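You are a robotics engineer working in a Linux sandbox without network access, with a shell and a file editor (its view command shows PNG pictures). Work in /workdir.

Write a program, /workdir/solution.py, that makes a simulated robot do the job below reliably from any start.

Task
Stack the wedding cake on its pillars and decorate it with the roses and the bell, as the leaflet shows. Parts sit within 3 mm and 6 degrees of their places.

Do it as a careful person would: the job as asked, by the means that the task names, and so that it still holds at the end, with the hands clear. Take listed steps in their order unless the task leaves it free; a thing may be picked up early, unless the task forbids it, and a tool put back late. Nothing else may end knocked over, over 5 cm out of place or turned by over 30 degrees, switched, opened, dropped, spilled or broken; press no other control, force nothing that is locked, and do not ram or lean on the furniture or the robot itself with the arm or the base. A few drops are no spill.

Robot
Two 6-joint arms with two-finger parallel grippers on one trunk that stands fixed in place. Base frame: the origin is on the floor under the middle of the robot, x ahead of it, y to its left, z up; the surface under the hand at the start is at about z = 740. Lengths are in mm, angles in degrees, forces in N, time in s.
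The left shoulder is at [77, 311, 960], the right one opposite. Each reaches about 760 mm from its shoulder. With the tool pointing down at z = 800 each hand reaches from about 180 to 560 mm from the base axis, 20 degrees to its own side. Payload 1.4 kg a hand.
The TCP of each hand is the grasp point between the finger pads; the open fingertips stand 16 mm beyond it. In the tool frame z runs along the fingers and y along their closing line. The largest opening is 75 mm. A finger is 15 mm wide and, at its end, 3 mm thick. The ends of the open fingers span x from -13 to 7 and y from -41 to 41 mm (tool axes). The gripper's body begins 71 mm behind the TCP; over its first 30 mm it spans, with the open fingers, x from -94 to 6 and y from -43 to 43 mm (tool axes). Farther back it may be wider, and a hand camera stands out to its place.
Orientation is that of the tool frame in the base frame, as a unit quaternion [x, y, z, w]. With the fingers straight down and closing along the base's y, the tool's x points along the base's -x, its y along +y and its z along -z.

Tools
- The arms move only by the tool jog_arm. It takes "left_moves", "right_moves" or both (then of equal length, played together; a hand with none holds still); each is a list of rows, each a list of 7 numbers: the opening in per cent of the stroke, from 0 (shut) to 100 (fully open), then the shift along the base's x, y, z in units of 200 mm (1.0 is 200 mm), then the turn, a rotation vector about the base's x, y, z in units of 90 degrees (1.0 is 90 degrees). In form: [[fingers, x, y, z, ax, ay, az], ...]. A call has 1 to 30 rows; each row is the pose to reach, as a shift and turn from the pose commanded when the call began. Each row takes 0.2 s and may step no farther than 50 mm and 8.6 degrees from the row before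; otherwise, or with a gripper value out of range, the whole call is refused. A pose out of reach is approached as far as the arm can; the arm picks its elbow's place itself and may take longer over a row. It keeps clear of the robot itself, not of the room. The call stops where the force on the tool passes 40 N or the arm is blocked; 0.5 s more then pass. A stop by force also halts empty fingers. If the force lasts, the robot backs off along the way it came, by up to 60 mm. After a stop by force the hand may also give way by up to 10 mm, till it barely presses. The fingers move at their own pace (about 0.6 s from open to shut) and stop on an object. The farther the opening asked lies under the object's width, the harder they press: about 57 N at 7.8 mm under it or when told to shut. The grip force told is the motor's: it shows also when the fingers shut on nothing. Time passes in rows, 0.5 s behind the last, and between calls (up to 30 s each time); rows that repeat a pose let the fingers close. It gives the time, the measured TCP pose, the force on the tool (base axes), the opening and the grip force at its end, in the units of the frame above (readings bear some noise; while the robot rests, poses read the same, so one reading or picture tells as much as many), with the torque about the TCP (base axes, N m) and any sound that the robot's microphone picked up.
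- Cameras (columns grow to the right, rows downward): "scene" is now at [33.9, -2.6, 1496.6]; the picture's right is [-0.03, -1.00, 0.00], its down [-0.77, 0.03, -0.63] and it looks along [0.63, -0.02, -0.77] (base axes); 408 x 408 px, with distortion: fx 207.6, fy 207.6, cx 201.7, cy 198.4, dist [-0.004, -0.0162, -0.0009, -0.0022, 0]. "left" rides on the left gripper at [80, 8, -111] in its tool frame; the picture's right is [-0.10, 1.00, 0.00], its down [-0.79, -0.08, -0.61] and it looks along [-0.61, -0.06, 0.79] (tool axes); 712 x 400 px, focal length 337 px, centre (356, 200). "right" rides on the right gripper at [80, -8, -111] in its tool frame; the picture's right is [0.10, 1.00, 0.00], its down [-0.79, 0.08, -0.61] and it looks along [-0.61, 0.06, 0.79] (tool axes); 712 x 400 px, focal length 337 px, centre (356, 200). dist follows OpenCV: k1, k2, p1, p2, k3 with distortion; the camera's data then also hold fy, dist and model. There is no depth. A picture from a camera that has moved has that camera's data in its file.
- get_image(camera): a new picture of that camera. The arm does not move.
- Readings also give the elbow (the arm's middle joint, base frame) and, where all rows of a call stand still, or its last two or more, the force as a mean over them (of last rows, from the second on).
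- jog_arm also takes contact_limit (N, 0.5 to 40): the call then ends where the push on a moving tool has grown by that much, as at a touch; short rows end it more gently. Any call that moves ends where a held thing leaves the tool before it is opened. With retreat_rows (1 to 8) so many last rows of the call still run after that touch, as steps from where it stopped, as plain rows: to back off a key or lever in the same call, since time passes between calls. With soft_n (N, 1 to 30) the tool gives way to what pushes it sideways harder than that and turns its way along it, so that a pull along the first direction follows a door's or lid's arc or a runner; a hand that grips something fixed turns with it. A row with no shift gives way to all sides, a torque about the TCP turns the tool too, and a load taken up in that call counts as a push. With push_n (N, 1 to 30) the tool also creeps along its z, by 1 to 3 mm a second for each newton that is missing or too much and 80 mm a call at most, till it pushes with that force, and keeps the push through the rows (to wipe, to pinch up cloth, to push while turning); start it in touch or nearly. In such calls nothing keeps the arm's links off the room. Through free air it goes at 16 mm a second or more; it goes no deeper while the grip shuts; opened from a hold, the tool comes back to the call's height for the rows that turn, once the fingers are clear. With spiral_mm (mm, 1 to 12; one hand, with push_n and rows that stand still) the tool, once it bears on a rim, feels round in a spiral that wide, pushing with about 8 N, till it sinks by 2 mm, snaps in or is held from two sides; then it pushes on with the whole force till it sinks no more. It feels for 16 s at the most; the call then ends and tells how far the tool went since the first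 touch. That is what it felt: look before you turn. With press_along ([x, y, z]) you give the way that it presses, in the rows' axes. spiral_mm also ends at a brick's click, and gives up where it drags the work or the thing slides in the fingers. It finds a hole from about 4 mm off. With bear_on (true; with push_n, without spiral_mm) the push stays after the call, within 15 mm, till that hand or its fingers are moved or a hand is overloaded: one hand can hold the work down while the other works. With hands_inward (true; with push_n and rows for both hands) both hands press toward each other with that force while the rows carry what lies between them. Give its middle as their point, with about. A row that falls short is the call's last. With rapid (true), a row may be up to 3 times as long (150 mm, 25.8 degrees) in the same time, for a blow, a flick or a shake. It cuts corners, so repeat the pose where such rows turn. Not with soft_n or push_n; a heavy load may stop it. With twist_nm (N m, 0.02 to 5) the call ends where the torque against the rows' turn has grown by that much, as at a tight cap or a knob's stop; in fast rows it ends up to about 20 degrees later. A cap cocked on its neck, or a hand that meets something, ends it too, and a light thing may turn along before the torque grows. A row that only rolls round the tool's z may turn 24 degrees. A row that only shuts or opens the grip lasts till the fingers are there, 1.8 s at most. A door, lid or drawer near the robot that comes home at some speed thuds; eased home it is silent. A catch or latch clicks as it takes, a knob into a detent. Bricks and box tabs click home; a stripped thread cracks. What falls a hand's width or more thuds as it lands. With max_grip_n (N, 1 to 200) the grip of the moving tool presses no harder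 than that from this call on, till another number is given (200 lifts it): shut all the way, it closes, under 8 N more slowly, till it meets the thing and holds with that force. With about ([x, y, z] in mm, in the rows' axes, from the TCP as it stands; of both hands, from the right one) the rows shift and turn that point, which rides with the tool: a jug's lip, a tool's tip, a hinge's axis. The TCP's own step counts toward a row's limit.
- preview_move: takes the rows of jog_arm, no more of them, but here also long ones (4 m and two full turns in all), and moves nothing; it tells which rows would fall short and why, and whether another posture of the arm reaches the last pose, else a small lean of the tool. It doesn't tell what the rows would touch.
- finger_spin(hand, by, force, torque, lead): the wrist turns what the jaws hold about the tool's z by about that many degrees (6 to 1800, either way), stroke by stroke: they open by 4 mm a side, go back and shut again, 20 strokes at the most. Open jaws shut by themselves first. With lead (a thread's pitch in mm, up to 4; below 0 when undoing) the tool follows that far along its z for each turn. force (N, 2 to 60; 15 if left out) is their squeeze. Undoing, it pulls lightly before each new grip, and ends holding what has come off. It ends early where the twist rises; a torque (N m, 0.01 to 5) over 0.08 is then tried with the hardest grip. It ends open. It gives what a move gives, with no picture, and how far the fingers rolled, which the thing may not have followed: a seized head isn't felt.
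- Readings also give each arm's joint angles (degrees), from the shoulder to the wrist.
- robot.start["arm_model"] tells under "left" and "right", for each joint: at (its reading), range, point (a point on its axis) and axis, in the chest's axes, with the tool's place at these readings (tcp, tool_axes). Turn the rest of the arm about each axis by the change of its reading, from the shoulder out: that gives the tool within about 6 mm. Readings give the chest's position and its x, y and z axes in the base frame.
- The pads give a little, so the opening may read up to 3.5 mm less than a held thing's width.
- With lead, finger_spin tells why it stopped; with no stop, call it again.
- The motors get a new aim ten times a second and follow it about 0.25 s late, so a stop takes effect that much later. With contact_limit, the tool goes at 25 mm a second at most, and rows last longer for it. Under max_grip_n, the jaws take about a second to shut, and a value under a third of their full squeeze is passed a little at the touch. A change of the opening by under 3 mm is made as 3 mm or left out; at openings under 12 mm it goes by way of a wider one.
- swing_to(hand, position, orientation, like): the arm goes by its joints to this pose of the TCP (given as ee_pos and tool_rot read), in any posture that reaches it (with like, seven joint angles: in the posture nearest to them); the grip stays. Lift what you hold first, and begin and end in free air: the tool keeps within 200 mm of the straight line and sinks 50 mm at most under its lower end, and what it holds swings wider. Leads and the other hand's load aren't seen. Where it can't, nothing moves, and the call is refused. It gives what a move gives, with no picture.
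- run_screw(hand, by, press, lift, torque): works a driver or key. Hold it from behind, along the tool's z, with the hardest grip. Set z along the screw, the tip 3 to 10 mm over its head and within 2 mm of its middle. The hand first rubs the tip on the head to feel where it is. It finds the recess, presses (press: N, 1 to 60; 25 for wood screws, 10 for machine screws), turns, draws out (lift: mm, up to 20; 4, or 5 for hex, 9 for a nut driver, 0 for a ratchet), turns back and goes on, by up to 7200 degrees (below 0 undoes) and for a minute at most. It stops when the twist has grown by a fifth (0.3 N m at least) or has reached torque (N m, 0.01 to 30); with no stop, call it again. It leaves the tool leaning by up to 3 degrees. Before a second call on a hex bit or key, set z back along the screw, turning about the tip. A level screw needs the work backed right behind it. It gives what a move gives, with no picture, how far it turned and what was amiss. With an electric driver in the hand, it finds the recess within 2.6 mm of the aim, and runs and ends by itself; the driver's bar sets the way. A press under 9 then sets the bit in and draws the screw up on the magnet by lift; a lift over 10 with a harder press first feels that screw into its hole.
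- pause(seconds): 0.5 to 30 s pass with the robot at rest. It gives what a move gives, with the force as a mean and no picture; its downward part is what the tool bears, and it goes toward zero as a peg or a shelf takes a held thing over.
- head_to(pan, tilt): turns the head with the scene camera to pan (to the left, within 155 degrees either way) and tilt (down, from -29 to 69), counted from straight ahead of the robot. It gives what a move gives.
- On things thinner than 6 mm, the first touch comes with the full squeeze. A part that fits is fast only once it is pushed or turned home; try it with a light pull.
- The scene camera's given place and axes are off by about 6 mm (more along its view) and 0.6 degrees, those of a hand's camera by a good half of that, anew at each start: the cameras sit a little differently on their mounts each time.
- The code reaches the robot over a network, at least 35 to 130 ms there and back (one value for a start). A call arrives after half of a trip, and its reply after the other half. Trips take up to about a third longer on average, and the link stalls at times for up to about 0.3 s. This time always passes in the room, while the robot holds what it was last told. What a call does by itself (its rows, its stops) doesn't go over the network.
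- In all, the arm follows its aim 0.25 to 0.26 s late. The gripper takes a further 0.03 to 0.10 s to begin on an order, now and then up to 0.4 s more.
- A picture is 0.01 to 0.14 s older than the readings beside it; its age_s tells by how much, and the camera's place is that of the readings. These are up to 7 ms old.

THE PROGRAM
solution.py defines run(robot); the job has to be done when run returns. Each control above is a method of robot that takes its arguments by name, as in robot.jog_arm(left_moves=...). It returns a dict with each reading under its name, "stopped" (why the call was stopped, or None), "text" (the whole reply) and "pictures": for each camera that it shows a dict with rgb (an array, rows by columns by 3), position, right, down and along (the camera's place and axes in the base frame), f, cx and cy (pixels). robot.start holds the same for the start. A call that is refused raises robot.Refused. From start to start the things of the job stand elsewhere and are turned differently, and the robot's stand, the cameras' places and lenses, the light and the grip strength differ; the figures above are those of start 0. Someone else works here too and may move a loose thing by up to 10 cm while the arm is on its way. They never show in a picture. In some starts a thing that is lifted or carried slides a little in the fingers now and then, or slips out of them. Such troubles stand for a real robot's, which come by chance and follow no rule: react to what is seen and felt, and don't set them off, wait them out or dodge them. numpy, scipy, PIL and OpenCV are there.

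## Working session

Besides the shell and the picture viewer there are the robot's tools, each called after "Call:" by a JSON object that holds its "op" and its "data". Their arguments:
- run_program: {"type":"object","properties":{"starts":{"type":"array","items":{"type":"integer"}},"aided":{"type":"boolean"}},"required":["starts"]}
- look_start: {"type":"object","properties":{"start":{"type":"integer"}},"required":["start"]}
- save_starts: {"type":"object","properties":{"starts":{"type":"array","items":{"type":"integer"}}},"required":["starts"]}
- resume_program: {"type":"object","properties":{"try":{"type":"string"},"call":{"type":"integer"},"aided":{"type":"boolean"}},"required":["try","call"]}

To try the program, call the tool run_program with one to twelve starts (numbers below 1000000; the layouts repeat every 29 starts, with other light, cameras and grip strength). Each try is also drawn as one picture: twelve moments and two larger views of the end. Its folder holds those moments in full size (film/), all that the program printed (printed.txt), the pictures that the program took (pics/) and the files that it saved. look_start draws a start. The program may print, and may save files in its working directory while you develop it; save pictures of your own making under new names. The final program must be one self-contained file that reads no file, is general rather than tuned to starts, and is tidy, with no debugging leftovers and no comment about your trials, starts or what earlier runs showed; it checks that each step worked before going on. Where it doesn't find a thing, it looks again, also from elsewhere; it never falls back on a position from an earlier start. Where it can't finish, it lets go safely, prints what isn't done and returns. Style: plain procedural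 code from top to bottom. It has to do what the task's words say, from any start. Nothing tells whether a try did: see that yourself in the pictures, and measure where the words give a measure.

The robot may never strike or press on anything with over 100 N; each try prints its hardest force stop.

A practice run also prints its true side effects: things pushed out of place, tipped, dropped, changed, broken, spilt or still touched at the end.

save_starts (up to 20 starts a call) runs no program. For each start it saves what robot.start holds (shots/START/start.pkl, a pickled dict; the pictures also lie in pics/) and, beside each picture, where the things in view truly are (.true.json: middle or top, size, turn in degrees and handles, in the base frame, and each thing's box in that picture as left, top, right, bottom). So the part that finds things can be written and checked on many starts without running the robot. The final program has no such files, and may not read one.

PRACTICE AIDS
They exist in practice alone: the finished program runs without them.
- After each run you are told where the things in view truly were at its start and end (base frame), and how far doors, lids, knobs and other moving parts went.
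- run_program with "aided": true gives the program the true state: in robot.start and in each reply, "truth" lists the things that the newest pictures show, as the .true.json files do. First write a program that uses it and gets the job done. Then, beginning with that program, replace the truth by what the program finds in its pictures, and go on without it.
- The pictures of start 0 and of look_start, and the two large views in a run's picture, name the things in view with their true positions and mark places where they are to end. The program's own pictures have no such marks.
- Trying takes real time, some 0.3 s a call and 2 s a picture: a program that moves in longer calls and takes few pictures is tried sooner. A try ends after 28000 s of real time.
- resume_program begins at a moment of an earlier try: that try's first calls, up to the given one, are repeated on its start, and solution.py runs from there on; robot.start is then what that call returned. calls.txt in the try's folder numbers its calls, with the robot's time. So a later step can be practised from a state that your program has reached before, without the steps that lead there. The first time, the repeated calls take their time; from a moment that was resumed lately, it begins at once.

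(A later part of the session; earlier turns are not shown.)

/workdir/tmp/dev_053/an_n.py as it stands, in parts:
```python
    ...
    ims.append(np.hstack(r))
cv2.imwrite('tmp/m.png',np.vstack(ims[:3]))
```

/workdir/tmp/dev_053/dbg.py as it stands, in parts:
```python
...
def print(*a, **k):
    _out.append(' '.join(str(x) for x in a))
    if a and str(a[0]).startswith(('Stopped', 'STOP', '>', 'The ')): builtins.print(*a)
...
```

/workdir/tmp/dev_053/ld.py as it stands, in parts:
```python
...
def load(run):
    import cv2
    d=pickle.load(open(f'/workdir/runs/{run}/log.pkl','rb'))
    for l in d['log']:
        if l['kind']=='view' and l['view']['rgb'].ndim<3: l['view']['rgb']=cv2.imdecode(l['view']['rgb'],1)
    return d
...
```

Call:
{"op": "run_program", "data": {"starts": [20,21,22,23,24,25,26,27,28,1000,2024,31337]}}

```text
start 20: the program ran to its end; ended at 987 s after 464 calls; force stops 0; side effects: none; picture: runs/054_start20/film.png
truly, at the start (base frame, mm): bottom tier middle [443.0, -47.0, 778.0], turned -102.0 degrees; middle tier middle [352.0, 218.0, 773.0], turned -103.0 degrees; top tier middle [280.0, -257.0, 768.0], turned -85.0 degrees; bell topper middle [444.0, -452.0, 778.0], turned -100.0 degrees; tall pillar middle [596.0, 294.0, 793.0], turned -90.0 degrees; short pillar middle [542.0, 294.0, 788.0], turned -90.0 degrees; tall pillar middle [596.0, 242.0, 793.0], turned -90.0 degrees; short pillar middle [542.0, 242.0, 788.0], turned -90.0 degrees; tall pillar middle [596.0, 190.0, 793.0], turned -90.0 degrees; short pillar middle [542.0, 190.0, 788.0], turned -90.0 degrees; tall pillar middle [596.0, 138.0, 793.0], turned -90.0 degrees; short pillar middle [542.0, 138.0, 788.0], turned -90.0 degrees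; rose pick middle [524.0, -345.0, 770.0], turned -100.0 degrees; rose pick middle [455.0, -393.0, 770.0], turned -100.0 degrees; rose pick middle [476.0, -275.0, 770.0], turned -100.0 degrees; rose pick middle [514.0, -404.0, 770.0], turned -100.0 degrees
truly, at the end (base frame, mm): bottom tier middle [443.0, -47.0, 778.0], turned -102.0 degrees; middle tier middle [443.0, -47.0, 888.0], turned -103.0 degrees; top tier middle [443.0, -47.0, 967.0], turned -103.0 degrees; bell topper middle [442.0, -48.0, 1003.0], turned -47.0 degrees; tall pillar middle [418.0, -8.0, 820.0], turned -128.0 degrees; short pillar middle [427.0, -22.0, 919.0], turned -130.0 degrees; tall pillar middle [404.0, -72.0, 820.0], turned -116.0 degrees; short pillar middle [418.0, -63.0, 919.0], turned -127.0 degrees; short pillar middle [469.0, -31.0, 919.0], turned -116.0 degrees; tall pillar middle [468.0, -86.0, 820.0], turned -87.0 degrees; short pillar middle [459.0, -72.0, 919.0], turned -119.0 degrees; rose pick middle [446.0, 32.0, 817.0], turned -67.0 degrees; rose pick middle [378.0, -95.0, 817.0], turned -55.0 degrees; rose pick middle [363.0, -53.0, 817.0], turned -102.0 degrees; rose pick middle [372.0, -10.0, 817.0], turned -70.0 degrees; rose pick middle [403.0, 22.0, 817.0], turned -143.0 degrees

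start 21: the program ran to its end; ended at 986 s after 456 calls; force stops 0; side effects: none; picture: runs/054_start21/film.png
truly, at the start (base frame, mm): bottom tier middle [430.0, -50.0, 778.0], turned -102.0 degrees; middle tier middle [331.0, 207.0, 773.0], turned -81.0 degrees; top tier middle [338.0, -287.0, 768.0], turned -96.0 degrees; bell topper middle [506.0, -437.0, 778.0], turned -100.0 degrees; tall pillar middle [569.0, 306.0, 793.0], turned -83.0 degrees; short pillar middle [515.0, 299.0, 788.0], turned -83.0 degrees; tall pillar middle [575.0, 254.0, 793.0], turned -83.0 degrees; short pillar middle [521.0, 248.0, 788.0], turned -83.0 degrees; tall pillar middle [581.0, 203.0, 793.0], turned -83.0 degrees; short pillar middle [528.0, 196.0, 788.0], turned -83.0 degrees; tall pillar middle [587.0, 151.0, 793.0], turned -83.0 degrees; short pillar middle [534.0, 144.0, 788.0], turned -83.0 degrees; rose pick middle [586.0, -329.0, 770.0], turned -100.0 degrees; rose pick middle [516.0, -377.0, 770.0], turned -100.0 degrees; rose pick middle [537.0, -259.0, 770.0], turned -100.0 degrees; rose pick middle [575.0, -388.0, 770.0], turned -100.0 degrees
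truly, at the end (base frame, mm): bottom tier middle [430.0, -50.0, 778.0], turned -102.0 degrees; middle tier middle [431.0, -50.0, 888.0], turned -102.0 degrees; top tier middle [430.0, -50.0, 967.0], turned -101.0 degrees; bell topper middle [429.0, -50.0, 1003.0], turned -49.0 degrees; tall pillar middle [405.0, -11.0, 820.0], turned -117.0 degrees; short pillar middle [414.0, -25.0, 919.0], turned -126.0 degrees; tall pillar middle [392.0, -75.0, 820.0], turned -117.0 degrees; short pillar middle [405.0, -66.0, 919.0], turned -120.0 degrees; short pillar middle [456.0, -33.0, 919.0], turned -110.0 degrees; tall pillar middle [455.0, -89.0, 820.0], turned -87.0 degrees; short pillar middle [447.0, -75.0, 919.0], turned -95.0 degrees; rose pick middle [433.0, 30.0, 817.0], turned -69.0 degrees; rose pick middle [365.0, -98.0, 817.0], turned -57.0 degrees; rose pick middle [350.0, -56.0, 817.0], turned -113.0 degrees; rose pick middle [359.0, -13.0, 817.0], turned -58.0 degrees; rose pick middle [390.0, 19.0, 817.0], turned -131.0 degrees

start 22: the program ran to its end; ended at 1242 s after 558 calls; force stops 0; side effects: none; picture: runs/054_start22/film.png
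truly, at the start (base frame, mm): bottom tier middle [446.0, -41.0, 778.0], turned -84.0 degrees; middle tier middle [422.0, 242.0, 773.0], turned -100.0 degrees; top tier middle [349.0, -258.0, 768.0], turned -120.0 degrees; bell topper middle [525.0, -455.0, 778.0], turned -81.0 degrees; tall pillar middle [613.0, 290.0, 793.0], turned -91.0 degrees; short pillar middle [559.0, 291.0, 788.0], turned -91.0 degrees; tall pillar middle [612.0, 238.0, 793.0], turned -91.0 degrees; short pillar middle [558.0, 239.0, 788.0], turned -91.0 degrees; tall pillar middle [610.0, 186.0, 793.0], turned -91.0 degrees; short pillar middle [556.0, 187.0, 788.0], turned -91.0 degrees; tall pillar middle [609.0, 134.0, 793.0], turned -91.0 degrees; short pillar middle [555.0, 135.0, 788.0], turned -91.0 degrees; rose pick middle [565.0, -327.0, 770.0], turned -81.0 degrees; rose pick middle [515.0, -395.0, 770.0], turned -81.0 degrees; rose pick middle [497.0, -277.0, 770.0], turned -81.0 degrees; rose pick middle [575.0, -386.0, 770.0], turned -81.0 degrees
truly, at the end (base frame, mm): bottom tier middle [447.0, -41.0, 778.0], turned -84.0 degrees; middle tier middle [448.0, -41.0, 888.0], turned -84.0 degrees; top tier middle [447.0, -42.0, 967.0], turned -85.0 degrees; bell topper middle [447.0, -42.0, 1003.0], turned -27.0 degrees; tall pillar middle [412.0, -12.0, 820.0], turned -129.0 degrees; short pillar middle [425.0, -22.0, 919.0], turned -130.0 degrees; short pillar middle [467.0, -18.0, 919.0], turned -122.0 degrees; tall pillar middle [418.0, -77.0, 820.0], turned -98.0 degrees; short pillar middle [429.0, -64.0, 919.0], turned -122.0 degrees; tall pillar middle [483.0, -70.0, 820.0], turned -111.0 degrees; short pillar middle [471.0, -60.0, 919.0], turned -126.0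 degrees; rose pick middle [425.0, 36.0, 817.0], turned -35.0 degrees; rose pick middle [400.0, -106.0, 817.0], turned -16.0 degrees; rose pick middle [373.0, -71.0, 817.0], turned -71.0 degrees; rose pick middle [368.0, -27.0, 817.0], turned -30.0 degrees; rose pick middle [387.0, 12.0, 817.0], turned -100.0 degrees

start 23: the program ran to its end; ended at 1023 s after 485 calls; force stops 0; side effects: none; picture: runs/054_start23/film.png
truly, at the start (base frame, mm): bottom tier middle [460.0, -25.0, 778.0], turned -90.0 degrees; middle tier middle [329.0, 202.0, 773.0], turned -85.0 degrees; top tier middle [311.0, -254.0, 768.0], turned -72.0 degrees; bell topper middle [451.0, -425.0, 778.0], turned -111.0 degrees; tall pillar middle [540.0, 320.0, 793.0], turned -93.0 degrees; short pillar middle [486.0, 323.0, 788.0], turned -93.0 degrees; tall pillar middle [537.0, 268.0, 793.0], turned -93.0 degrees; short pillar middle [483.0, 271.0, 788.0], turned -93.0 degrees; tall pillar middle [534.0, 216.0, 793.0], turned -93.0 degrees; short pillar middle [480.0, 219.0, 788.0], turned -93.0 degrees; tall pillar middle [531.0, 164.0, 793.0], turned -93.0 degrees; short pillar middle [477.0, 167.0, 788.0], turned -93.0 degrees; rose pick middle [473.0, -369.0, 770.0], turned -111.0 degrees; rose pick middle [516.0, -257.0, 770.0], turned -111.0 degrees; rose pick middle [529.0, -390.0, 770.0], turned -111.0 degrees; rose pick middle [572.0, -278.0, 770.0], turned -111.0 degrees
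truly, at the end (base frame, mm): bottom tier middle [460.0, -25.0, 778.0], turned -90.0 degrees; middle tier middle [461.0, -24.0, 888.0], turned -91.0 degrees; top tier middle [460.0, -25.0, 967.0], turned -91.0 degrees; bell topper middle [460.0, -25.0, 1003.0], turned -59.0 degrees; short pillar middle [482.0, -4.0, 919.0], turned -133.0 degrees; tall pillar middle [429.0, 8.0, 820.0], turned -135.0 degrees; short pillar middle [440.0, -3.0, 919.0], turned -129.0 degrees; tall pillar middle [428.0, -57.0, 820.0], turned -104.0 degrees; short pillar middle [439.0, -45.0, 919.0], turned -123.0 degrees; tall pillar middle [493.0, -57.0, 820.0], turned -93.0 degrees; short pillar middle [482.0, -46.0, 919.0], turned -113.0 degrees; rose pick middle [447.0, 54.0, 817.0], turned -63.0 degrees; rose pick middle [407.0, -85.0, 817.0], turned -59.0 degrees; rose pick middle [383.0, -47.0, 817.0], turned -113.0 degrees; rose pick middle [384.0, -2.0, 817.0], turned -59.0 degrees; rose pick middle [407.0, 35.0, 817.0], turned -129.0 degrees

start 24: the program ran to its end; ended at 993 s after 466 calls; force stops 0; side effects: none; picture: runs/054_start24/film.png
truly, at the start (base frame, mm): bottom tier middle [380.0, -41.0, 778.0], turned -83.0 degrees; middle tier middle [391.0, 210.0, 773.0], turned -70.0 degrees; top tier middle [295.0, -242.0, 768.0], turned -84.0 degrees; bell topper middle [494.0, -425.0, 778.0], turned -75.0 degrees; tall pillar middle [624.0, 214.0, 793.0], turned -74.0 degrees; short pillar middle [572.0, 199.0, 788.0], turned -74.0 degrees; tall pillar middle [638.0, 165.0, 793.0], turned -74.0 degrees; short pillar middle [586.0, 149.0, 788.0], turned -74.0 degrees; tall pillar middle [653.0, 115.0, 793.0], turned -74.0 degrees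; short pillar middle [601.0, 100.0, 788.0], turned -74.0 degrees; tall pillar middle [667.0, 65.0, 793.0], turned -74.0 degrees; short pillar middle [615.0, 50.0, 788.0], turned -74.0 degrees; rose pick middle [522.0, -294.0, 770.0], turned -75.0 degrees; rose pick middle [479.0, -367.0, 770.0], turned -75.0 degrees; rose pick middle [449.0, -251.0, 770.0], turned -75.0 degrees; rose pick middle [537.0, -352.0, 770.0], turned -75.0 degrees
truly, at the end (base frame, mm): bottom tier middle [380.0, -41.0, 778.0], turned -83.0 degrees; middle tier middle [381.0, -41.0, 888.0], turned -83.0 degrees; top tier middle [381.0, -41.0, 967.0], turned -83.0 degrees; bell topper middle [380.0, -41.0, 1003.0], turned -18.0 degrees; short pillar middle [358.0, -23.0, 919.0], turned -126.0 degrees; short pillar middle [400.0, -17.0, 919.0], turned -101.0 degrees; tall pillar middle [352.0, -77.0, 820.0], turned -99.0 degrees; short pillar middle [362.0, -65.0, 919.0], turned -104.0 degrees; tall pillar middle [416.0, -69.0, 820.0], turned -129.0 degrees; short pillar middle [404.0, -59.0, 919.0], turned -96.0 degrees; rose pick middle [357.0, 36.0, 817.0], turned -27.0 degrees; rose pick middle [334.0, -106.0, 817.0], turned -18.0 degrees; rose pick middle [306.0, -72.0, 817.0], turned -56.0 degrees; rose pick middle [301.0, -29.0, 817.0], turned -32.0 degrees; rose pick middle [320.0, 11.0, 817.0], turned 76.0 degrees; rose pick middle [376.0, -120.0, 817.0], turned -45.0 degrees

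start 25: the program ran to its end; ended at 995 s after 464 calls; force stops 0; side effects: none; picture: runs/054_start25/film.png
truly, at the start (base frame, mm): bottom tier middle [450.0, -53.0, 778.0], turned -79.0 degrees; middle tier middle [351.0, 207.0, 773.0], turned -63.0 degrees; top tier middle [342.0, -262.0, 768.0], turned -107.0 degrees; bell topper middle [483.0, -459.0, 778.0], turned -78.0 degrees; tall pillar middle [600.0, 288.0, 793.0], turned -101.0 degrees; short pillar middle [547.0, 299.0, 788.0], turned -101.0 degrees; tall pillar middle [589.0, 237.0, 793.0], turned -101.0 degrees; short pillar middle [536.0, 248.0, 788.0], turned -101.0 degrees; tall pillar middle [579.0, 186.0, 793.0], turned -101.0 degrees; short pillar middle [526.0, 197.0, 788.0], turned -101.0 degrees; tall pillar middle [569.0, 135.0, 793.0], turned -101.0 degrees; short pillar middle [516.0, 146.0, 788.0], turned -101.0 degrees; rose pick middle [471.0, -400.0, 770.0], turned -78.0 degrees; rose pick middle [447.0, -283.0, 770.0], turned -78.0 degrees; rose pick middle [530.0, -388.0, 770.0], turned -78.0 degrees; rose pick middle [459.0, -341.0, 770.0], turned -78.0 degrees
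truly, at the end (base frame, mm): bottom tier middle [450.0, -53.0, 778.0], turned -79.0 degrees; middle tier middle [451.0, -53.0, 888.0], turned -80.0 degrees; top tier middle [452.0, -52.0, 967.0], turned -79.0 degrees; bell topper middle [452.0, -52.0, 1003.0], turned -23.0 degrees; tall pillar middle [488.0, -79.0, 820.0], turned -111.0 degrees; short pillar middle [476.0, -69.0, 919.0], turned -148.0 degrees; short pillar middle [469.0, -28.0, 919.0], turned -135.0 degrees; tall pillar middle [412.0, -27.0, 820.0], turned -124.0 degrees; short pillar middle [427.0, -36.0, 919.0], turned -131.0 degrees; tall pillar middle [425.0, -91.0, 820.0], turned -94.0 degrees; short pillar middle [435.0, -77.0, 919.0], turned -125.0 degrees; rose pick middle [421.0, 22.0, 817.0], turned -32.0 degrees; rose pick middle [408.0, -121.0, 817.0], turned -12.0 degrees; rose pick middle [379.0, -90.0, 817.0], turned -56.0 degrees; rose pick middle [370.0, -46.0, 817.0], turned -27.0 degrees; rose pick middle [386.0, -5.0, 817.0], turned -122.0 degrees

start 26: the program ran to its end; ended at 985 s after 458 calls; force stops 0; side effects: none; picture: runs/054_start26/film.png
truly, at the start (base frame, mm): bottom tier middle [406.0, -65.0, 778.0], turned -92.0 degrees; middle tier middle [370.0, 214.0, 773.0], turned -85.0 degrees; top tier middle [330.0, -286.0, 768.0], turned -57.0 degrees; bell topper middle [459.0, -447.0, 778.0], turned -90.0 degrees; tall pillar middle [642.0, 275.0, 793.0], turned -113.0 degrees; short pillar middle [592.0, 296.0, 788.0], turned -113.0 degrees; tall pillar middle [621.0, 227.0, 793.0], turned -113.0 degrees; short pillar middle [572.0, 249.0, 788.0], turned -113.0 degrees; tall pillar middle [600.0, 179.0, 793.0], turned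 -113.0 degrees; short pillar middle [551.0, 201.0, 788.0], turned -113.0 degrees; tall pillar middle [580.0, 132.0, 793.0], turned -113.0 degrees; short pillar middle [530.0, 153.0, 788.0], turned -113.0 degrees; rose pick middle [518.0, -326.0, 770.0], turned -90.0 degrees; rose pick middle [459.0, -387.0, 770.0], turned -90.0 degrees; rose pick middle [458.0, -267.0, 770.0], turned -90.0 degrees; rose pick middle [519.0, -386.0, 770.0], turned -90.0 degrees
truly, at the end (base frame, mm): bottom tier middle [406.0, -65.0, 778.0], turned -92.0 degrees; middle tier middle [407.0, -64.0, 888.0], turned -93.0 degrees; top tier middle [406.0, -65.0, 967.0], turned -93.0 degrees; bell topper middle [406.0, -65.0, 1003.0], turned -35.0 degrees; tall pillar middle [438.0, -98.0, 820.0], turned -170.0 degrees; short pillar middle [427.0, -86.0, 919.0], turned -89.0 degrees; tall pillar middle [373.0, -95.0, 820.0], turned -162.0 degrees; short pillar middle [429.0, -44.0, 919.0], turned -153.0 degrees; short pillar middle [384.0, -84.0, 919.0], turned -154.0 degrees; tall pillar middle [375.0, -30.0, 820.0], turned -137.0 degrees; short pillar middle [386.0, -43.0, 919.0], turned -152.0 degrees; rose pick middle [395.0, 14.0, 817.0], turned -43.0 degrees; rose pick middle [350.0, -122.0, 817.0], turned -32.0 degrees; rose pick middle [329.0, -84.0, 817.0], turned -92.0 degrees; rose pick middle [330.0, -40.0, 817.0], turned -45.0 degrees; rose pick middle [355.0, -3.0, 817.0], turned 23.0 degrees

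start 27: the program ran to its end; ended at 1042 s after 464 calls; force stops 0; side effects: none; picture: runs/054_start27/film.png
truly, at the start (base frame, mm): bottom tier middle [461.0, -50.0, 778.0], turned -99.0 degrees; middle tier middle [354.0, 224.0, 773.0], turned -83.0 degrees; top tier middle [355.0, -266.0, 768.0], turned -104.0 degrees; bell topper middle [493.0, -442.0, 778.0], turned -103.0 degrees; tall pillar middle [542.0, 339.0, 793.0], turned -82.0 degrees; short pillar middle [489.0, 331.0, 788.0], turned -82.0 degrees; tall pillar middle [550.0, 287.0, 793.0], turned -82.0 degrees; short pillar middle [496.0, 279.0, 788.0], turned -82.0 degrees; tall pillar middle [557.0, 236.0, 793.0], turned -82.0 degrees; short pillar middle [504.0, 228.0, 788.0], turned -82.0 degrees; tall pillar middle [565.0, 184.0, 793.0], turned -82.0 degrees; short pillar middle [511.0, 176.0, 788.0], turned -82.0 degrees; rose pick middle [578.0, -338.0, 770.0], turned -103.0 degrees; rose pick middle [507.0, -383.0, 770.0], turned -103.0 degrees; rose pick middle [533.0, -266.0, 770.0], turned -103.0 degrees; rose pick middle [565.0, -397.0, 770.0], turned -103.0 degrees
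truly, at the end (base frame, mm): bottom tier middle [461.0, -50.0, 778.0], turned -99.0 degrees; middle tier middle [462.0, -49.0, 888.0], turned -100.0 degrees; top tier middle [462.0, -49.0, 967.0], turned -99.0 degrees; bell topper middle [462.0, -49.0, 1003.0], turned -51.0 degrees; tall pillar middle [435.0, -12.0, 820.0], turned -114.0 degrees; short pillar middle [445.0, -25.0, 919.0], turned -127.0 degrees; tall pillar middle [425.0, -76.0, 820.0], turned -114.0 degrees; short pillar middle [437.0, -67.0, 919.0], turned -122.0 degrees; short pillar middle [486.0, -32.0, 919.0], turned -120.0 degrees; tall pillar middle [488.0, -87.0, 820.0], turned -78.0 degrees; short pillar middle [480.0, -73.0, 919.0], turned -119.0 degrees; rose pick middle [460.0, 31.0, 817.0], turned -58.0 degrees; rose pick middle [400.0, -101.0, 817.0], turned -49.0 degrees; rose pick middle [382.0, -60.0, 817.0], turned -104.0 degrees; rose pick middle [389.0, -16.0, 817.0], turned -98.0 degrees; rose pick middle [418.0, 18.0, 817.0], turned -146.0 degrees

start 28: the program ran to its end; ended at 1026 s after 472 calls; force stops 0; side effects: none; picture: runs/054_start28/film.png
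truly, at the start (base frame, mm): bottom tier middle [442.0, -54.0, 778.0], turned -100.0 degrees; middle tier middle [374.0, 234.0, 773.0], turned -84.0 degrees; top tier middle [293.0, -290.0, 768.0], turned -100.0 degrees; bell topper middle [498.0, -441.0, 778.0], turned -82.0 degrees; tall pillar middle [654.0, 287.0, 793.0], turned -108.0 degrees; short pillar middle [603.0, 304.0, 788.0], turned -108.0 degrees; tall pillar middle [638.0, 238.0, 793.0], turned -108.0 degrees; short pillar middle [586.0, 255.0, 788.0], turned -108.0 degrees; tall pillar middle [621.0, 188.0, 793.0], turned -108.0 degrees; short pillar middle [570.0, 205.0, 788.0], turned -108.0 degrees; tall pillar middle [605.0, 139.0, 793.0], turned -108.0 degrees; short pillar middle [554.0, 156.0, 788.0], turned -108.0 degrees; rose pick middle [540.0, -313.0, 770.0], turned -82.0 degrees; rose pick middle [490.0, -381.0, 770.0], turned -82.0 degrees; rose pick middle [472.0, -262.0, 770.0], turned -82.0 degrees; rose pick middle [549.0, -372.0, 770.0], turned -82.0 degrees
truly, at the end (base frame, mm): bottom tier middle [442.0, -54.0, 778.0], turned -100.0 degrees; middle tier middle [443.0, -54.0, 888.0], turned -100.0 degrees; top tier middle [442.0, -54.0, 967.0], turned -100.0 degrees; bell topper middle [442.0, -54.0, 1003.0], turned -31.0 degrees; tall pillar middle [468.0, -92.0, 820.0], turned -166.0 degrees; short pillar middle [460.0, -78.0, 919.0], turned -151.0 degrees; short pillar middle [467.0, -36.0, 919.0], turned -144.0 degrees; tall pillar middle [404.0, -80.0, 820.0], turned -120.0 degrees; short pillar middle [417.0, -71.0, 919.0], turned -144.0 degrees; tall pillar middle [416.0, -16.0, 820.0], turned -117.0 degrees; short pillar middle [426.0, -29.0, 919.0], turned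 -134.0 degrees; rose pick middle [441.0, 27.0, 817.0], turned -48.0 degrees; rose pick middle [379.0, -103.0, 817.0], turned -40.0 degrees; rose pick middle [362.0, -62.0, 817.0], turned 11.0 degrees; rose pick middle [370.0, -19.0, 817.0], turned 4.0 degrees; rose pick middle [399.0, 14.0, 817.0], turned -20.0 degrees

start 1000: the program ran to its end; ended at 982 s after 464 calls; force stops 0; side effects: none; picture: runs/054_start1000/film.png
truly, at the start (base frame, mm): bottom tier middle [453.0, -48.0, 778.0], turned -92.0 degrees; middle tier middle [325.0, 207.0, 773.0], turned -88.0 degrees; top tier middle [311.0, -254.0, 768.0], turned -76.0 degrees; bell topper middle [524.0, -428.0, 778.0], turned -93.0 degrees; tall pillar middle [558.0, 279.0, 793.0], turned -100.0 degrees; short pillar middle [505.0, 289.0, 788.0], turned -100.0 degrees; tall pillar middle [549.0, 228.0, 793.0], turned -100.0 degrees; short pillar middle [496.0, 237.0, 788.0], turned -100.0 degrees; tall pillar middle [540.0, 177.0, 793.0], turned -100.0 degrees; short pillar middle [487.0, 186.0, 788.0], turned -100.0 degrees; tall pillar middle [531.0, 126.0, 793.0], turned -100.0 degrees; short pillar middle [478.0, 135.0, 788.0], turned -100.0 degrees; rose pick middle [590.0, -311.0, 770.0], turned -93.0 degrees; rose pick middle [527.0, -368.0, 770.0], turned -93.0 degrees; rose pick middle [533.0, -248.0, 770.0], turned -93.0 degrees; rose pick middle [587.0, -371.0, 770.0], turned -93.0 degrees
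truly, at the end (base frame, mm): bottom tier middle [454.0, -48.0, 778.0], turned -92.0 degrees; middle tier middle [454.0, -48.0, 888.0], turned -93.0 degrees; top tier middle [453.0, -48.0, 967.0], turned -93.0 degrees; bell topper middle [453.0, -48.0, 1003.0], turned -43.0 degrees; short pillar middle [475.0, -28.0, 919.0], turned -138.0 degrees; tall pillar middle [422.0, -15.0, 820.0], turned -132.0 degrees; short pillar middle [433.0, -26.0, 919.0], turned -132.0 degrees; tall pillar middle [420.0, -79.0, 820.0], turned -155.0 degrees; short pillar middle [431.0, -68.0, 919.0], turned -130.0 degrees; tall pillar middle [485.0, -82.0, 820.0], turned -83.0 degrees; short pillar middle [473.0, -70.0, 919.0], turned -118.0 degrees; rose pick middle [442.0, 30.0, 817.0], turned -50.0 degrees; rose pick middle [399.0, -107.0, 817.0], turned -41.0 degrees; rose pick middle [376.0, -69.0, 817.0], turned -98.0 degrees; rose pick middle [377.0, -23.0, 817.0], turned -37.0 degrees; rose pick middle [402.0, 12.0, 817.0], turned -116.0 degrees

start 2024: the program ran to its end; ended at 962 s after 457 calls; force stops 0; side effects: none; picture: runs/054_start2024/film.png
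truly, at the start (base frame, mm): bottom tier middle [460.0, -25.0, 778.0], turned -90.0 degrees; middle tier middle [329.0, 202.0, 773.0], turned -85.0 degrees; top tier middle [311.0, -254.0, 768.0], turned -72.0 degrees; bell topper middle [451.0, -425.0, 778.0], turned -111.0 degrees; tall pillar middle [540.0, 320.0, 793.0], turned -93.0 degrees; short pillar middle [486.0, 323.0, 788.0], turned -93.0 degrees; tall pillar middle [537.0, 268.0, 793.0], turned -93.0 degrees; short pillar middle [483.0, 271.0, 788.0], turned -93.0 degrees; tall pillar middle [534.0, 216.0, 793.0], turned -93.0 degrees; short pillar middle [480.0, 219.0, 788.0], turned -93.0 degrees; tall pillar middle [531.0, 164.0, 793.0], turned -93.0 degrees; short pillar middle [477.0, 167.0, 788.0], turned -93.0 degrees; rose pick middle [550.0, -334.0, 770.0], turned -111.0 degrees; rose pick middle [473.0, -369.0, 770.0], turned -111.0 degrees; rose pick middle [516.0, -257.0, 770.0], turned -111.0 degrees; rose pick middle [529.0, -390.0, 770.0], turned -111.0 degrees
truly, at the end (base frame, mm): bottom tier middle [460.0, -25.0, 778.0], turned -90.0 degrees; middle tier middle [461.0, -25.0, 888.0], turned -90.0 degrees; top tier middle [460.0, -25.0, 967.0], turned -90.0 degrees; bell topper middle [460.0, -25.0, 1003.0], turned -60.0 degrees; short pillar middle [482.0, -4.0, 919.0], turned -133.0 degrees; tall pillar middle [429.0, 8.0, 820.0], turned -135.0 degrees; short pillar middle [440.0, -4.0, 919.0], turned -130.0 degrees; tall pillar middle [428.0, -57.0, 820.0], turned -127.0 degrees; short pillar middle [440.0, -46.0, 919.0], turned -124.0 degrees; tall pillar middle [493.0, -57.0, 820.0], turned -80.0 degrees; short pillar middle [482.0, -46.0, 919.0], turned -114.0 degrees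; rose pick middle [447.0, 53.0, 817.0], turned -64.0 degrees; rose pick middle [407.0, -85.0, 817.0], turned -59.0 degrees; rose pick middle [383.0, -47.0, 817.0], turned -114.0 degrees; rose pick middle [383.0, -3.0, 817.0], turned -61.0 degrees; rose pick middle [408.0, 35.0, 817.0], turned -118.0 degrees

start 31337: the program ran to its end; ended at 1060 s after 488 calls; force stops 0; side effects: none; picture: runs/054_start31337/film.png
truly, at the start (base frame, mm): bottom tier middle [471.0, -52.0, 778.0], turned -103.0 degrees; middle tier middle [398.0, 191.0, 773.0], turned -91.0 degrees; top tier middle [313.0, -268.0, 768.0], turned -93.0 degrees; bell topper middle [462.0, -458.0, 778.0], turned -95.0 degrees; tall pillar middle [652.0, 292.0, 793.0], turned -102.0 degrees; short pillar middle [599.0, 304.0, 788.0], turned -102.0 degrees; tall pillar middle [641.0, 241.0, 793.0], turned -102.0 degrees; short pillar middle [588.0, 253.0, 788.0], turned -102.0 degrees; tall pillar middle [630.0, 191.0, 793.0], turned -102.0 degrees; short pillar middle [577.0, 202.0, 788.0], turned -102.0 degrees; tall pillar middle [619.0, 140.0, 793.0], turned -102.0 degrees; short pillar middle [566.0, 151.0, 788.0], turned -102.0 degrees; rose pick middle [532.0, -343.0, 770.0], turned -95.0 degrees; rose pick middle [467.0, -398.0, 770.0], turned -95.0 degrees; rose pick middle [478.0, -278.0, 770.0], turned -95.0 degrees; rose pick middle [527.0, -403.0, 770.0], turned -95.0 degrees
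truly, at the end (base frame, mm): bottom tier middle [471.0, -52.0, 778.0], turned -103.0 degrees; middle tier middle [472.0, -53.0, 888.0], turned -103.0 degrees; top tier middle [473.0, -53.0, 967.0], turned -102.0 degrees; bell topper middle [472.0, -52.0, 1003.0], turned -55.0 degrees; tall pillar middle [496.0, -91.0, 820.0], turned -170.0 degrees; short pillar middle [489.0, -78.0, 919.0], turned -146.0 degrees; short pillar middle [498.0, -37.0, 919.0], turned -137.0 degrees; tall pillar middle [447.0, -14.0, 820.0], turned -119.0 degrees; short pillar middle [456.0, -28.0, 919.0], turned -148.0 degrees; tall pillar middle [433.0, -77.0, 820.0], turned -118.0 degrees; short pillar middle [447.0, -69.0, 919.0], turned -128.0 degrees; rose pick middle [476.0, 27.0, 817.0], turned -63.0 degrees; rose pick middle [405.0, -98.0, 817.0], turned -49.0 degrees; rose pick middle [392.0, -56.0, 817.0], turned -109.0 degrees; rose pick middle [402.0, -13.0, 817.0], turned -65.0 degrees; rose pick middle [433.0, 18.0, 817.0], turned -129.0 degrees
```

```bash
cd /workdir; cmp solution.py runs/054_start20/solution.py && echo same file; wc -c runs/054*/printed.txt; ls runs/054_start22/pics | wc -l; ls runs/054_start22/pics | head -5; ls runs/054_start22/pics | tail -8; head -5 runs/054_start22/calls.txt | cut -c1-200; python3 - <<'E'
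import cv2,glob,numpy as np
tiles=[]
for n in (20,21,22,23,24,25,26,27,28,1000,2024,31337):
    im=cv2.imread(sorted(glob.glob(f'runs/054_start{n}/film/*.png'))[-1]); h,w=im.shape[:2]
    t=cv2.resize(im[int(h*.38):int(h*.70),int(w*.37):int(w*.69)],(380,380),interpolation=cv2.INTER_CUBIC)
    cv2.putText(t,str(n),(5,22),0,.8,(255,0,0),2); tiles.append(t)
print(im.shape)
cv2.imwrite('tmp/m.png',np.vstack([np.hstack(tiles[i:i+4]) for i in (0,4,8)]))
E
```

```text
same file
0 runs/054_start1000/printed.txt
0 runs/054_start20/printed.txt
0 runs/054_start2024/printed.txt
0 runs/054_start21/printed.txt
0 runs/054_start22/printed.txt
0 runs/054_start23/printed.txt
0 runs/054_start24/printed.txt
0 runs/054_start25/printed.txt
0 runs/054_start26/printed.txt
0 runs/054_start27/printed.txt
0 runs/054_start28/printed.txt
0 runs/054_start31337/printed.txt
0 total
280
000_left.json
000_left.png
000_right.json
000_right.png
000_scene.json
592_right.json
592_right.png
597_right.json
597_right.png
600_right.json
600_right.png
611_right.json
611_right.png
1 1.2 s head_to
2 3.7 s jog_arm
3 6.2 s jog_arm
4 6.3 s get_image
5 7.7 s jog_arm
(400, 640, 3)
```

View /workdir/tmp/m.png

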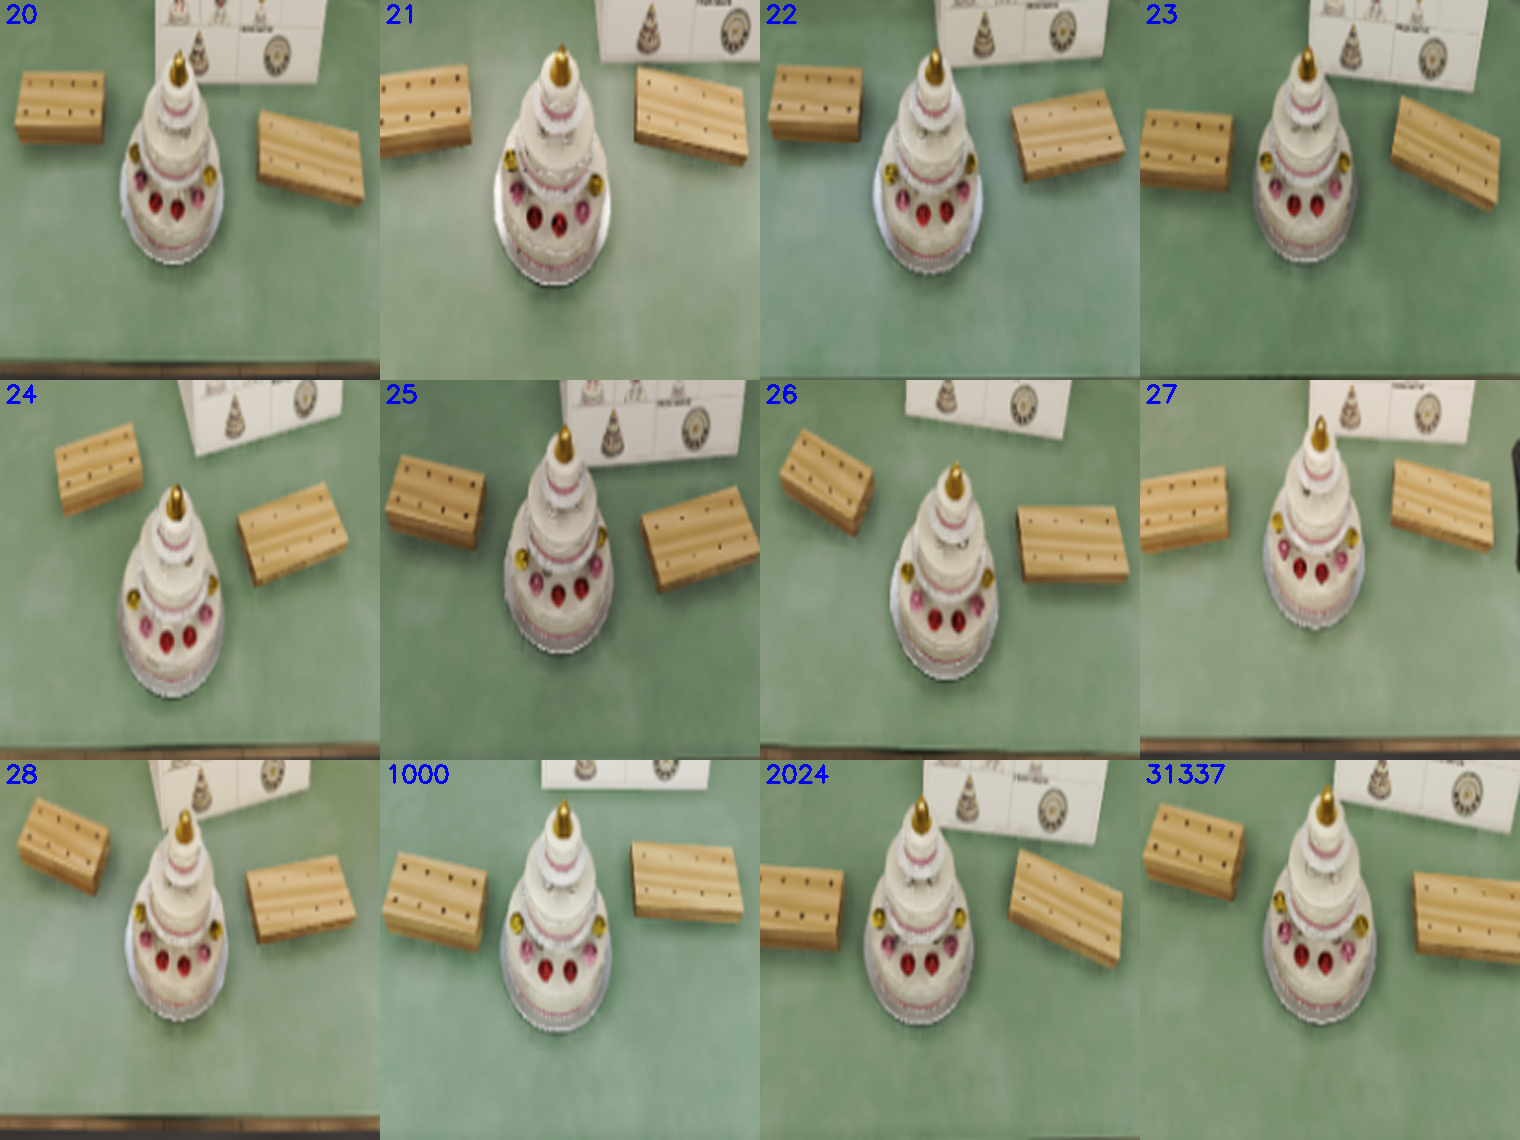

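View /workdir/runs/054_start22/film.png

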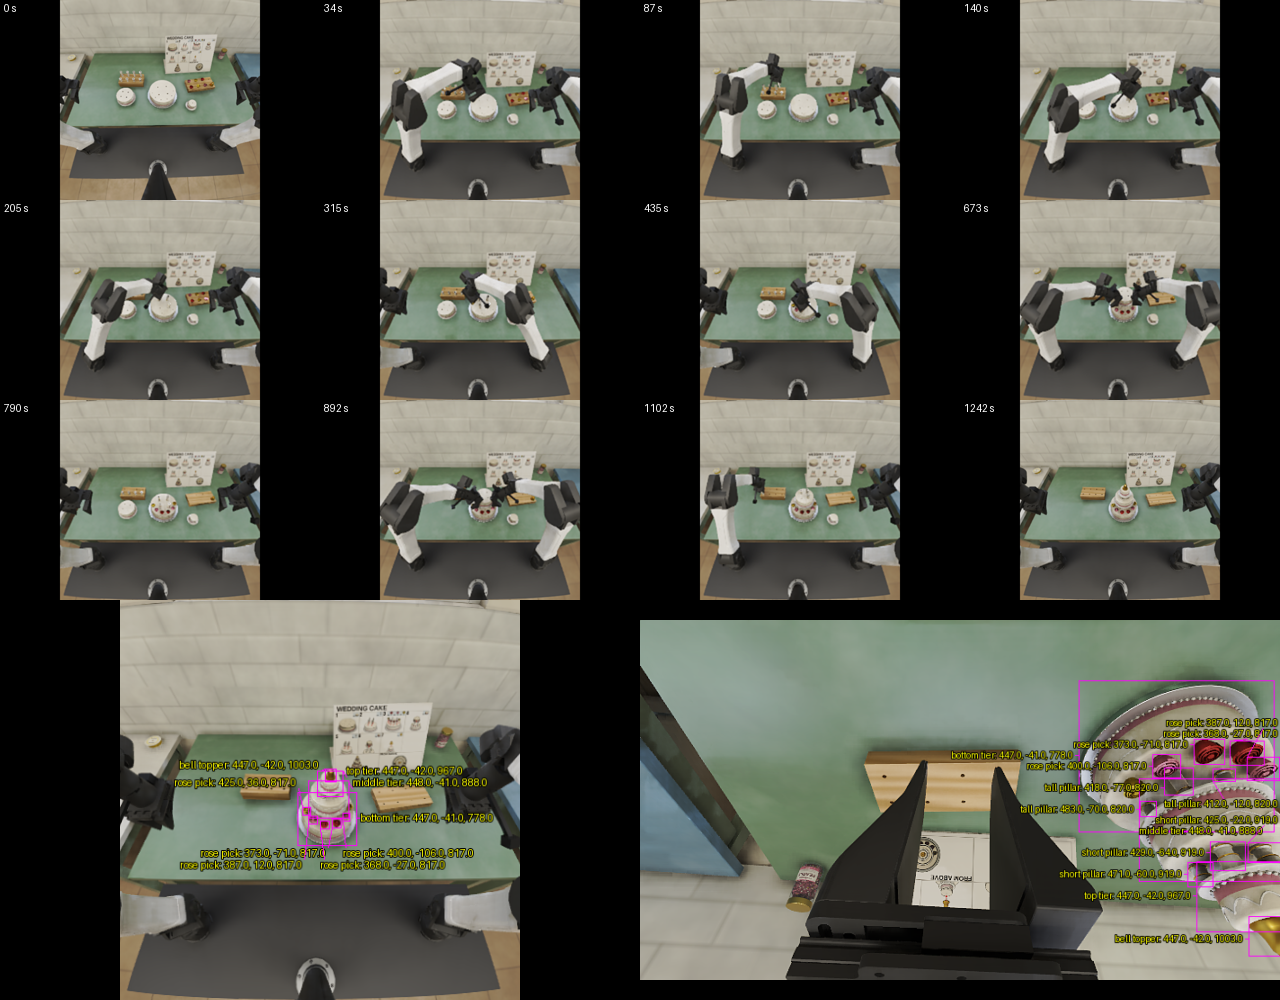

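```bash
cd /workdir; awk '$2>640 && $2<930' runs/054_start22/calls.txt | awk '{printf "%s:%s:%s ", $1,$2,substr($4,1,3)}'; echo; ls runs/054_start22/pics/*.png | xargs -n1 basename | awk -F_ '$1>300 && $1<480' | tr '\n' ' '; cat runs/054_start22/pics/611_right.json | head -c 900
```

```text
310:640.7:jog 311:642.1:jog 312:644.3:jog 313:650.1:jog 314:657.2:jog 315:661.8:jog 316:661.9:get 317:662.5:get 318:664.8:jog 319:667.0:jog 320:669.0:jog 321:672.5:jog 322:675.6:jog 323:675.7:get 324:676.3:get 325:678.6:jog 326:680.9:jog 327:683.0:jog 328:686.5:jog 329:689.5:jog 330:689.7:get 331:690.3:get 332:692.7:jog 333:694.9:jog 334:697.0:jog 335:700.5:jog 336:703.6:jog 337:703.7:get 338:704.4:get 339:706.7:jog 340:709.0:jog 341:711.0:jog 342:714.5:jog 343:717.6:jog 344:717.7:get 345:718.4:get 346:720.7:jog 347:723.0:jog 348:725.0:jog 349:728.5:jog 350:731.6:jog 351:731.7:get 352:732.3:get 353:734.7:jog 354:736.9:jog 355:739.0:jog 356:742.5:jog 357:745.6:jog 358:746.8:jog 359:753.8:jog 360:758.6:jog 361:764.5:jog 362:767.4:jog 363:769.6:jog 364:771.0:jog 365:773.1:jog 366:775.8:jog 367:782.4:jog 368:789.7:jog 369:789.8:get 370:794.8:jog 371:794.9:get 372:797.8:jog 373:797.9:get 374:802.8:jog 375:806.5:jog 376:806.6:get 377:809.0:jog 378:809.1:get 379:813.1:jog 380:820.8:jog 381:820.9:get 382:823.5:jog 383:823.5:get 384:847.0:jog 385:853.8:jog 386:853.9:get 387:854.0:get 388:856.8:jog 389:858.8:jog 390:860.6:jog 391:862.1:jog 392:864.3:jog 393:870.1:jog 394:877.2:jog 395:881.6:jog 396:881.7:get 397:882.3:get 398:884.6:jog 399:886.9:jog 400:889.0:jog 401:892.5:jog 402:894.1:jog 403:896.4:jog 404:897.8:jog 405:899.8:jog 406:902.5:jog 407:907.3:jog 408:910.7:jog 409:910.8:get 410:913.1:jog 411:913.2:get 
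310_right.png 313_right.png 315_right.png 320_right.png 323_right.png 334_right.png 337_left.png 339_left.png 343_right.png 345_right.png 348_left.png 349_right.png 359_left.png 360_right.png 367_left.png 368_right.png 374_left.png 375_right.png 381_left.png 382_right.png 389_left.png 390_right.png 396_left.png 397_right.png 416_scene.png 418_right.png 420_right.png 423_left.png 425_left.png 428_right.png 430_right.png 434_left.png 435_right.png 444_left.png 445_right.png 458_left.png 460_left.png 463_left.png 465_left.png 471_left.png 474_left.png {"position": [319.2, -130.5, 1120.3], "right": [-0.5998, 0.7944, -0.0963], "down": [0.1885, 0.2572, 0.9478], "along": [0.7776, 0.5504, -0.304], "f": 336.7, "cx": 356.0, "cy": 200.0, "age_s": 0.042}
```

```bash
cd /workdir; python3 - <<'E'
import cv2,numpy as np,json
names=['359_left','360_right','367_left','368_right','396_left','397_right','444_left','445_right']
ims=[]
for n in names:
    im=cv2.imread(f'runs/054_start22/pics/{n}.png')[::-1,::-1].copy(); cv2.putText(im,n,(4,16),0,.6,(255,0,0),2); ims.append(im)
    print(n,json.load(open(f'runs/054_start22/pics/{n}.json'))['position'])
cv2.imwrite('tmp/m.png',np.vstack([np.hstack(ims[i:i+2]) for i in range(0,8,2)]))
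E
```

```text
359_left [397.2, 157.0, 927.4]
360_right [417.0, -247.9, 937.7]
367_left [400.8, 158.9, 929.1]
368_right [416.1, -244.6, 931.7]
396_left [399.1, 162.1, 927.7]
397_right [415.3, -240.1, 931.0]
444_left [384.9, 152.8, 928.0]
445_right [420.9, -246.4, 935.8]
```

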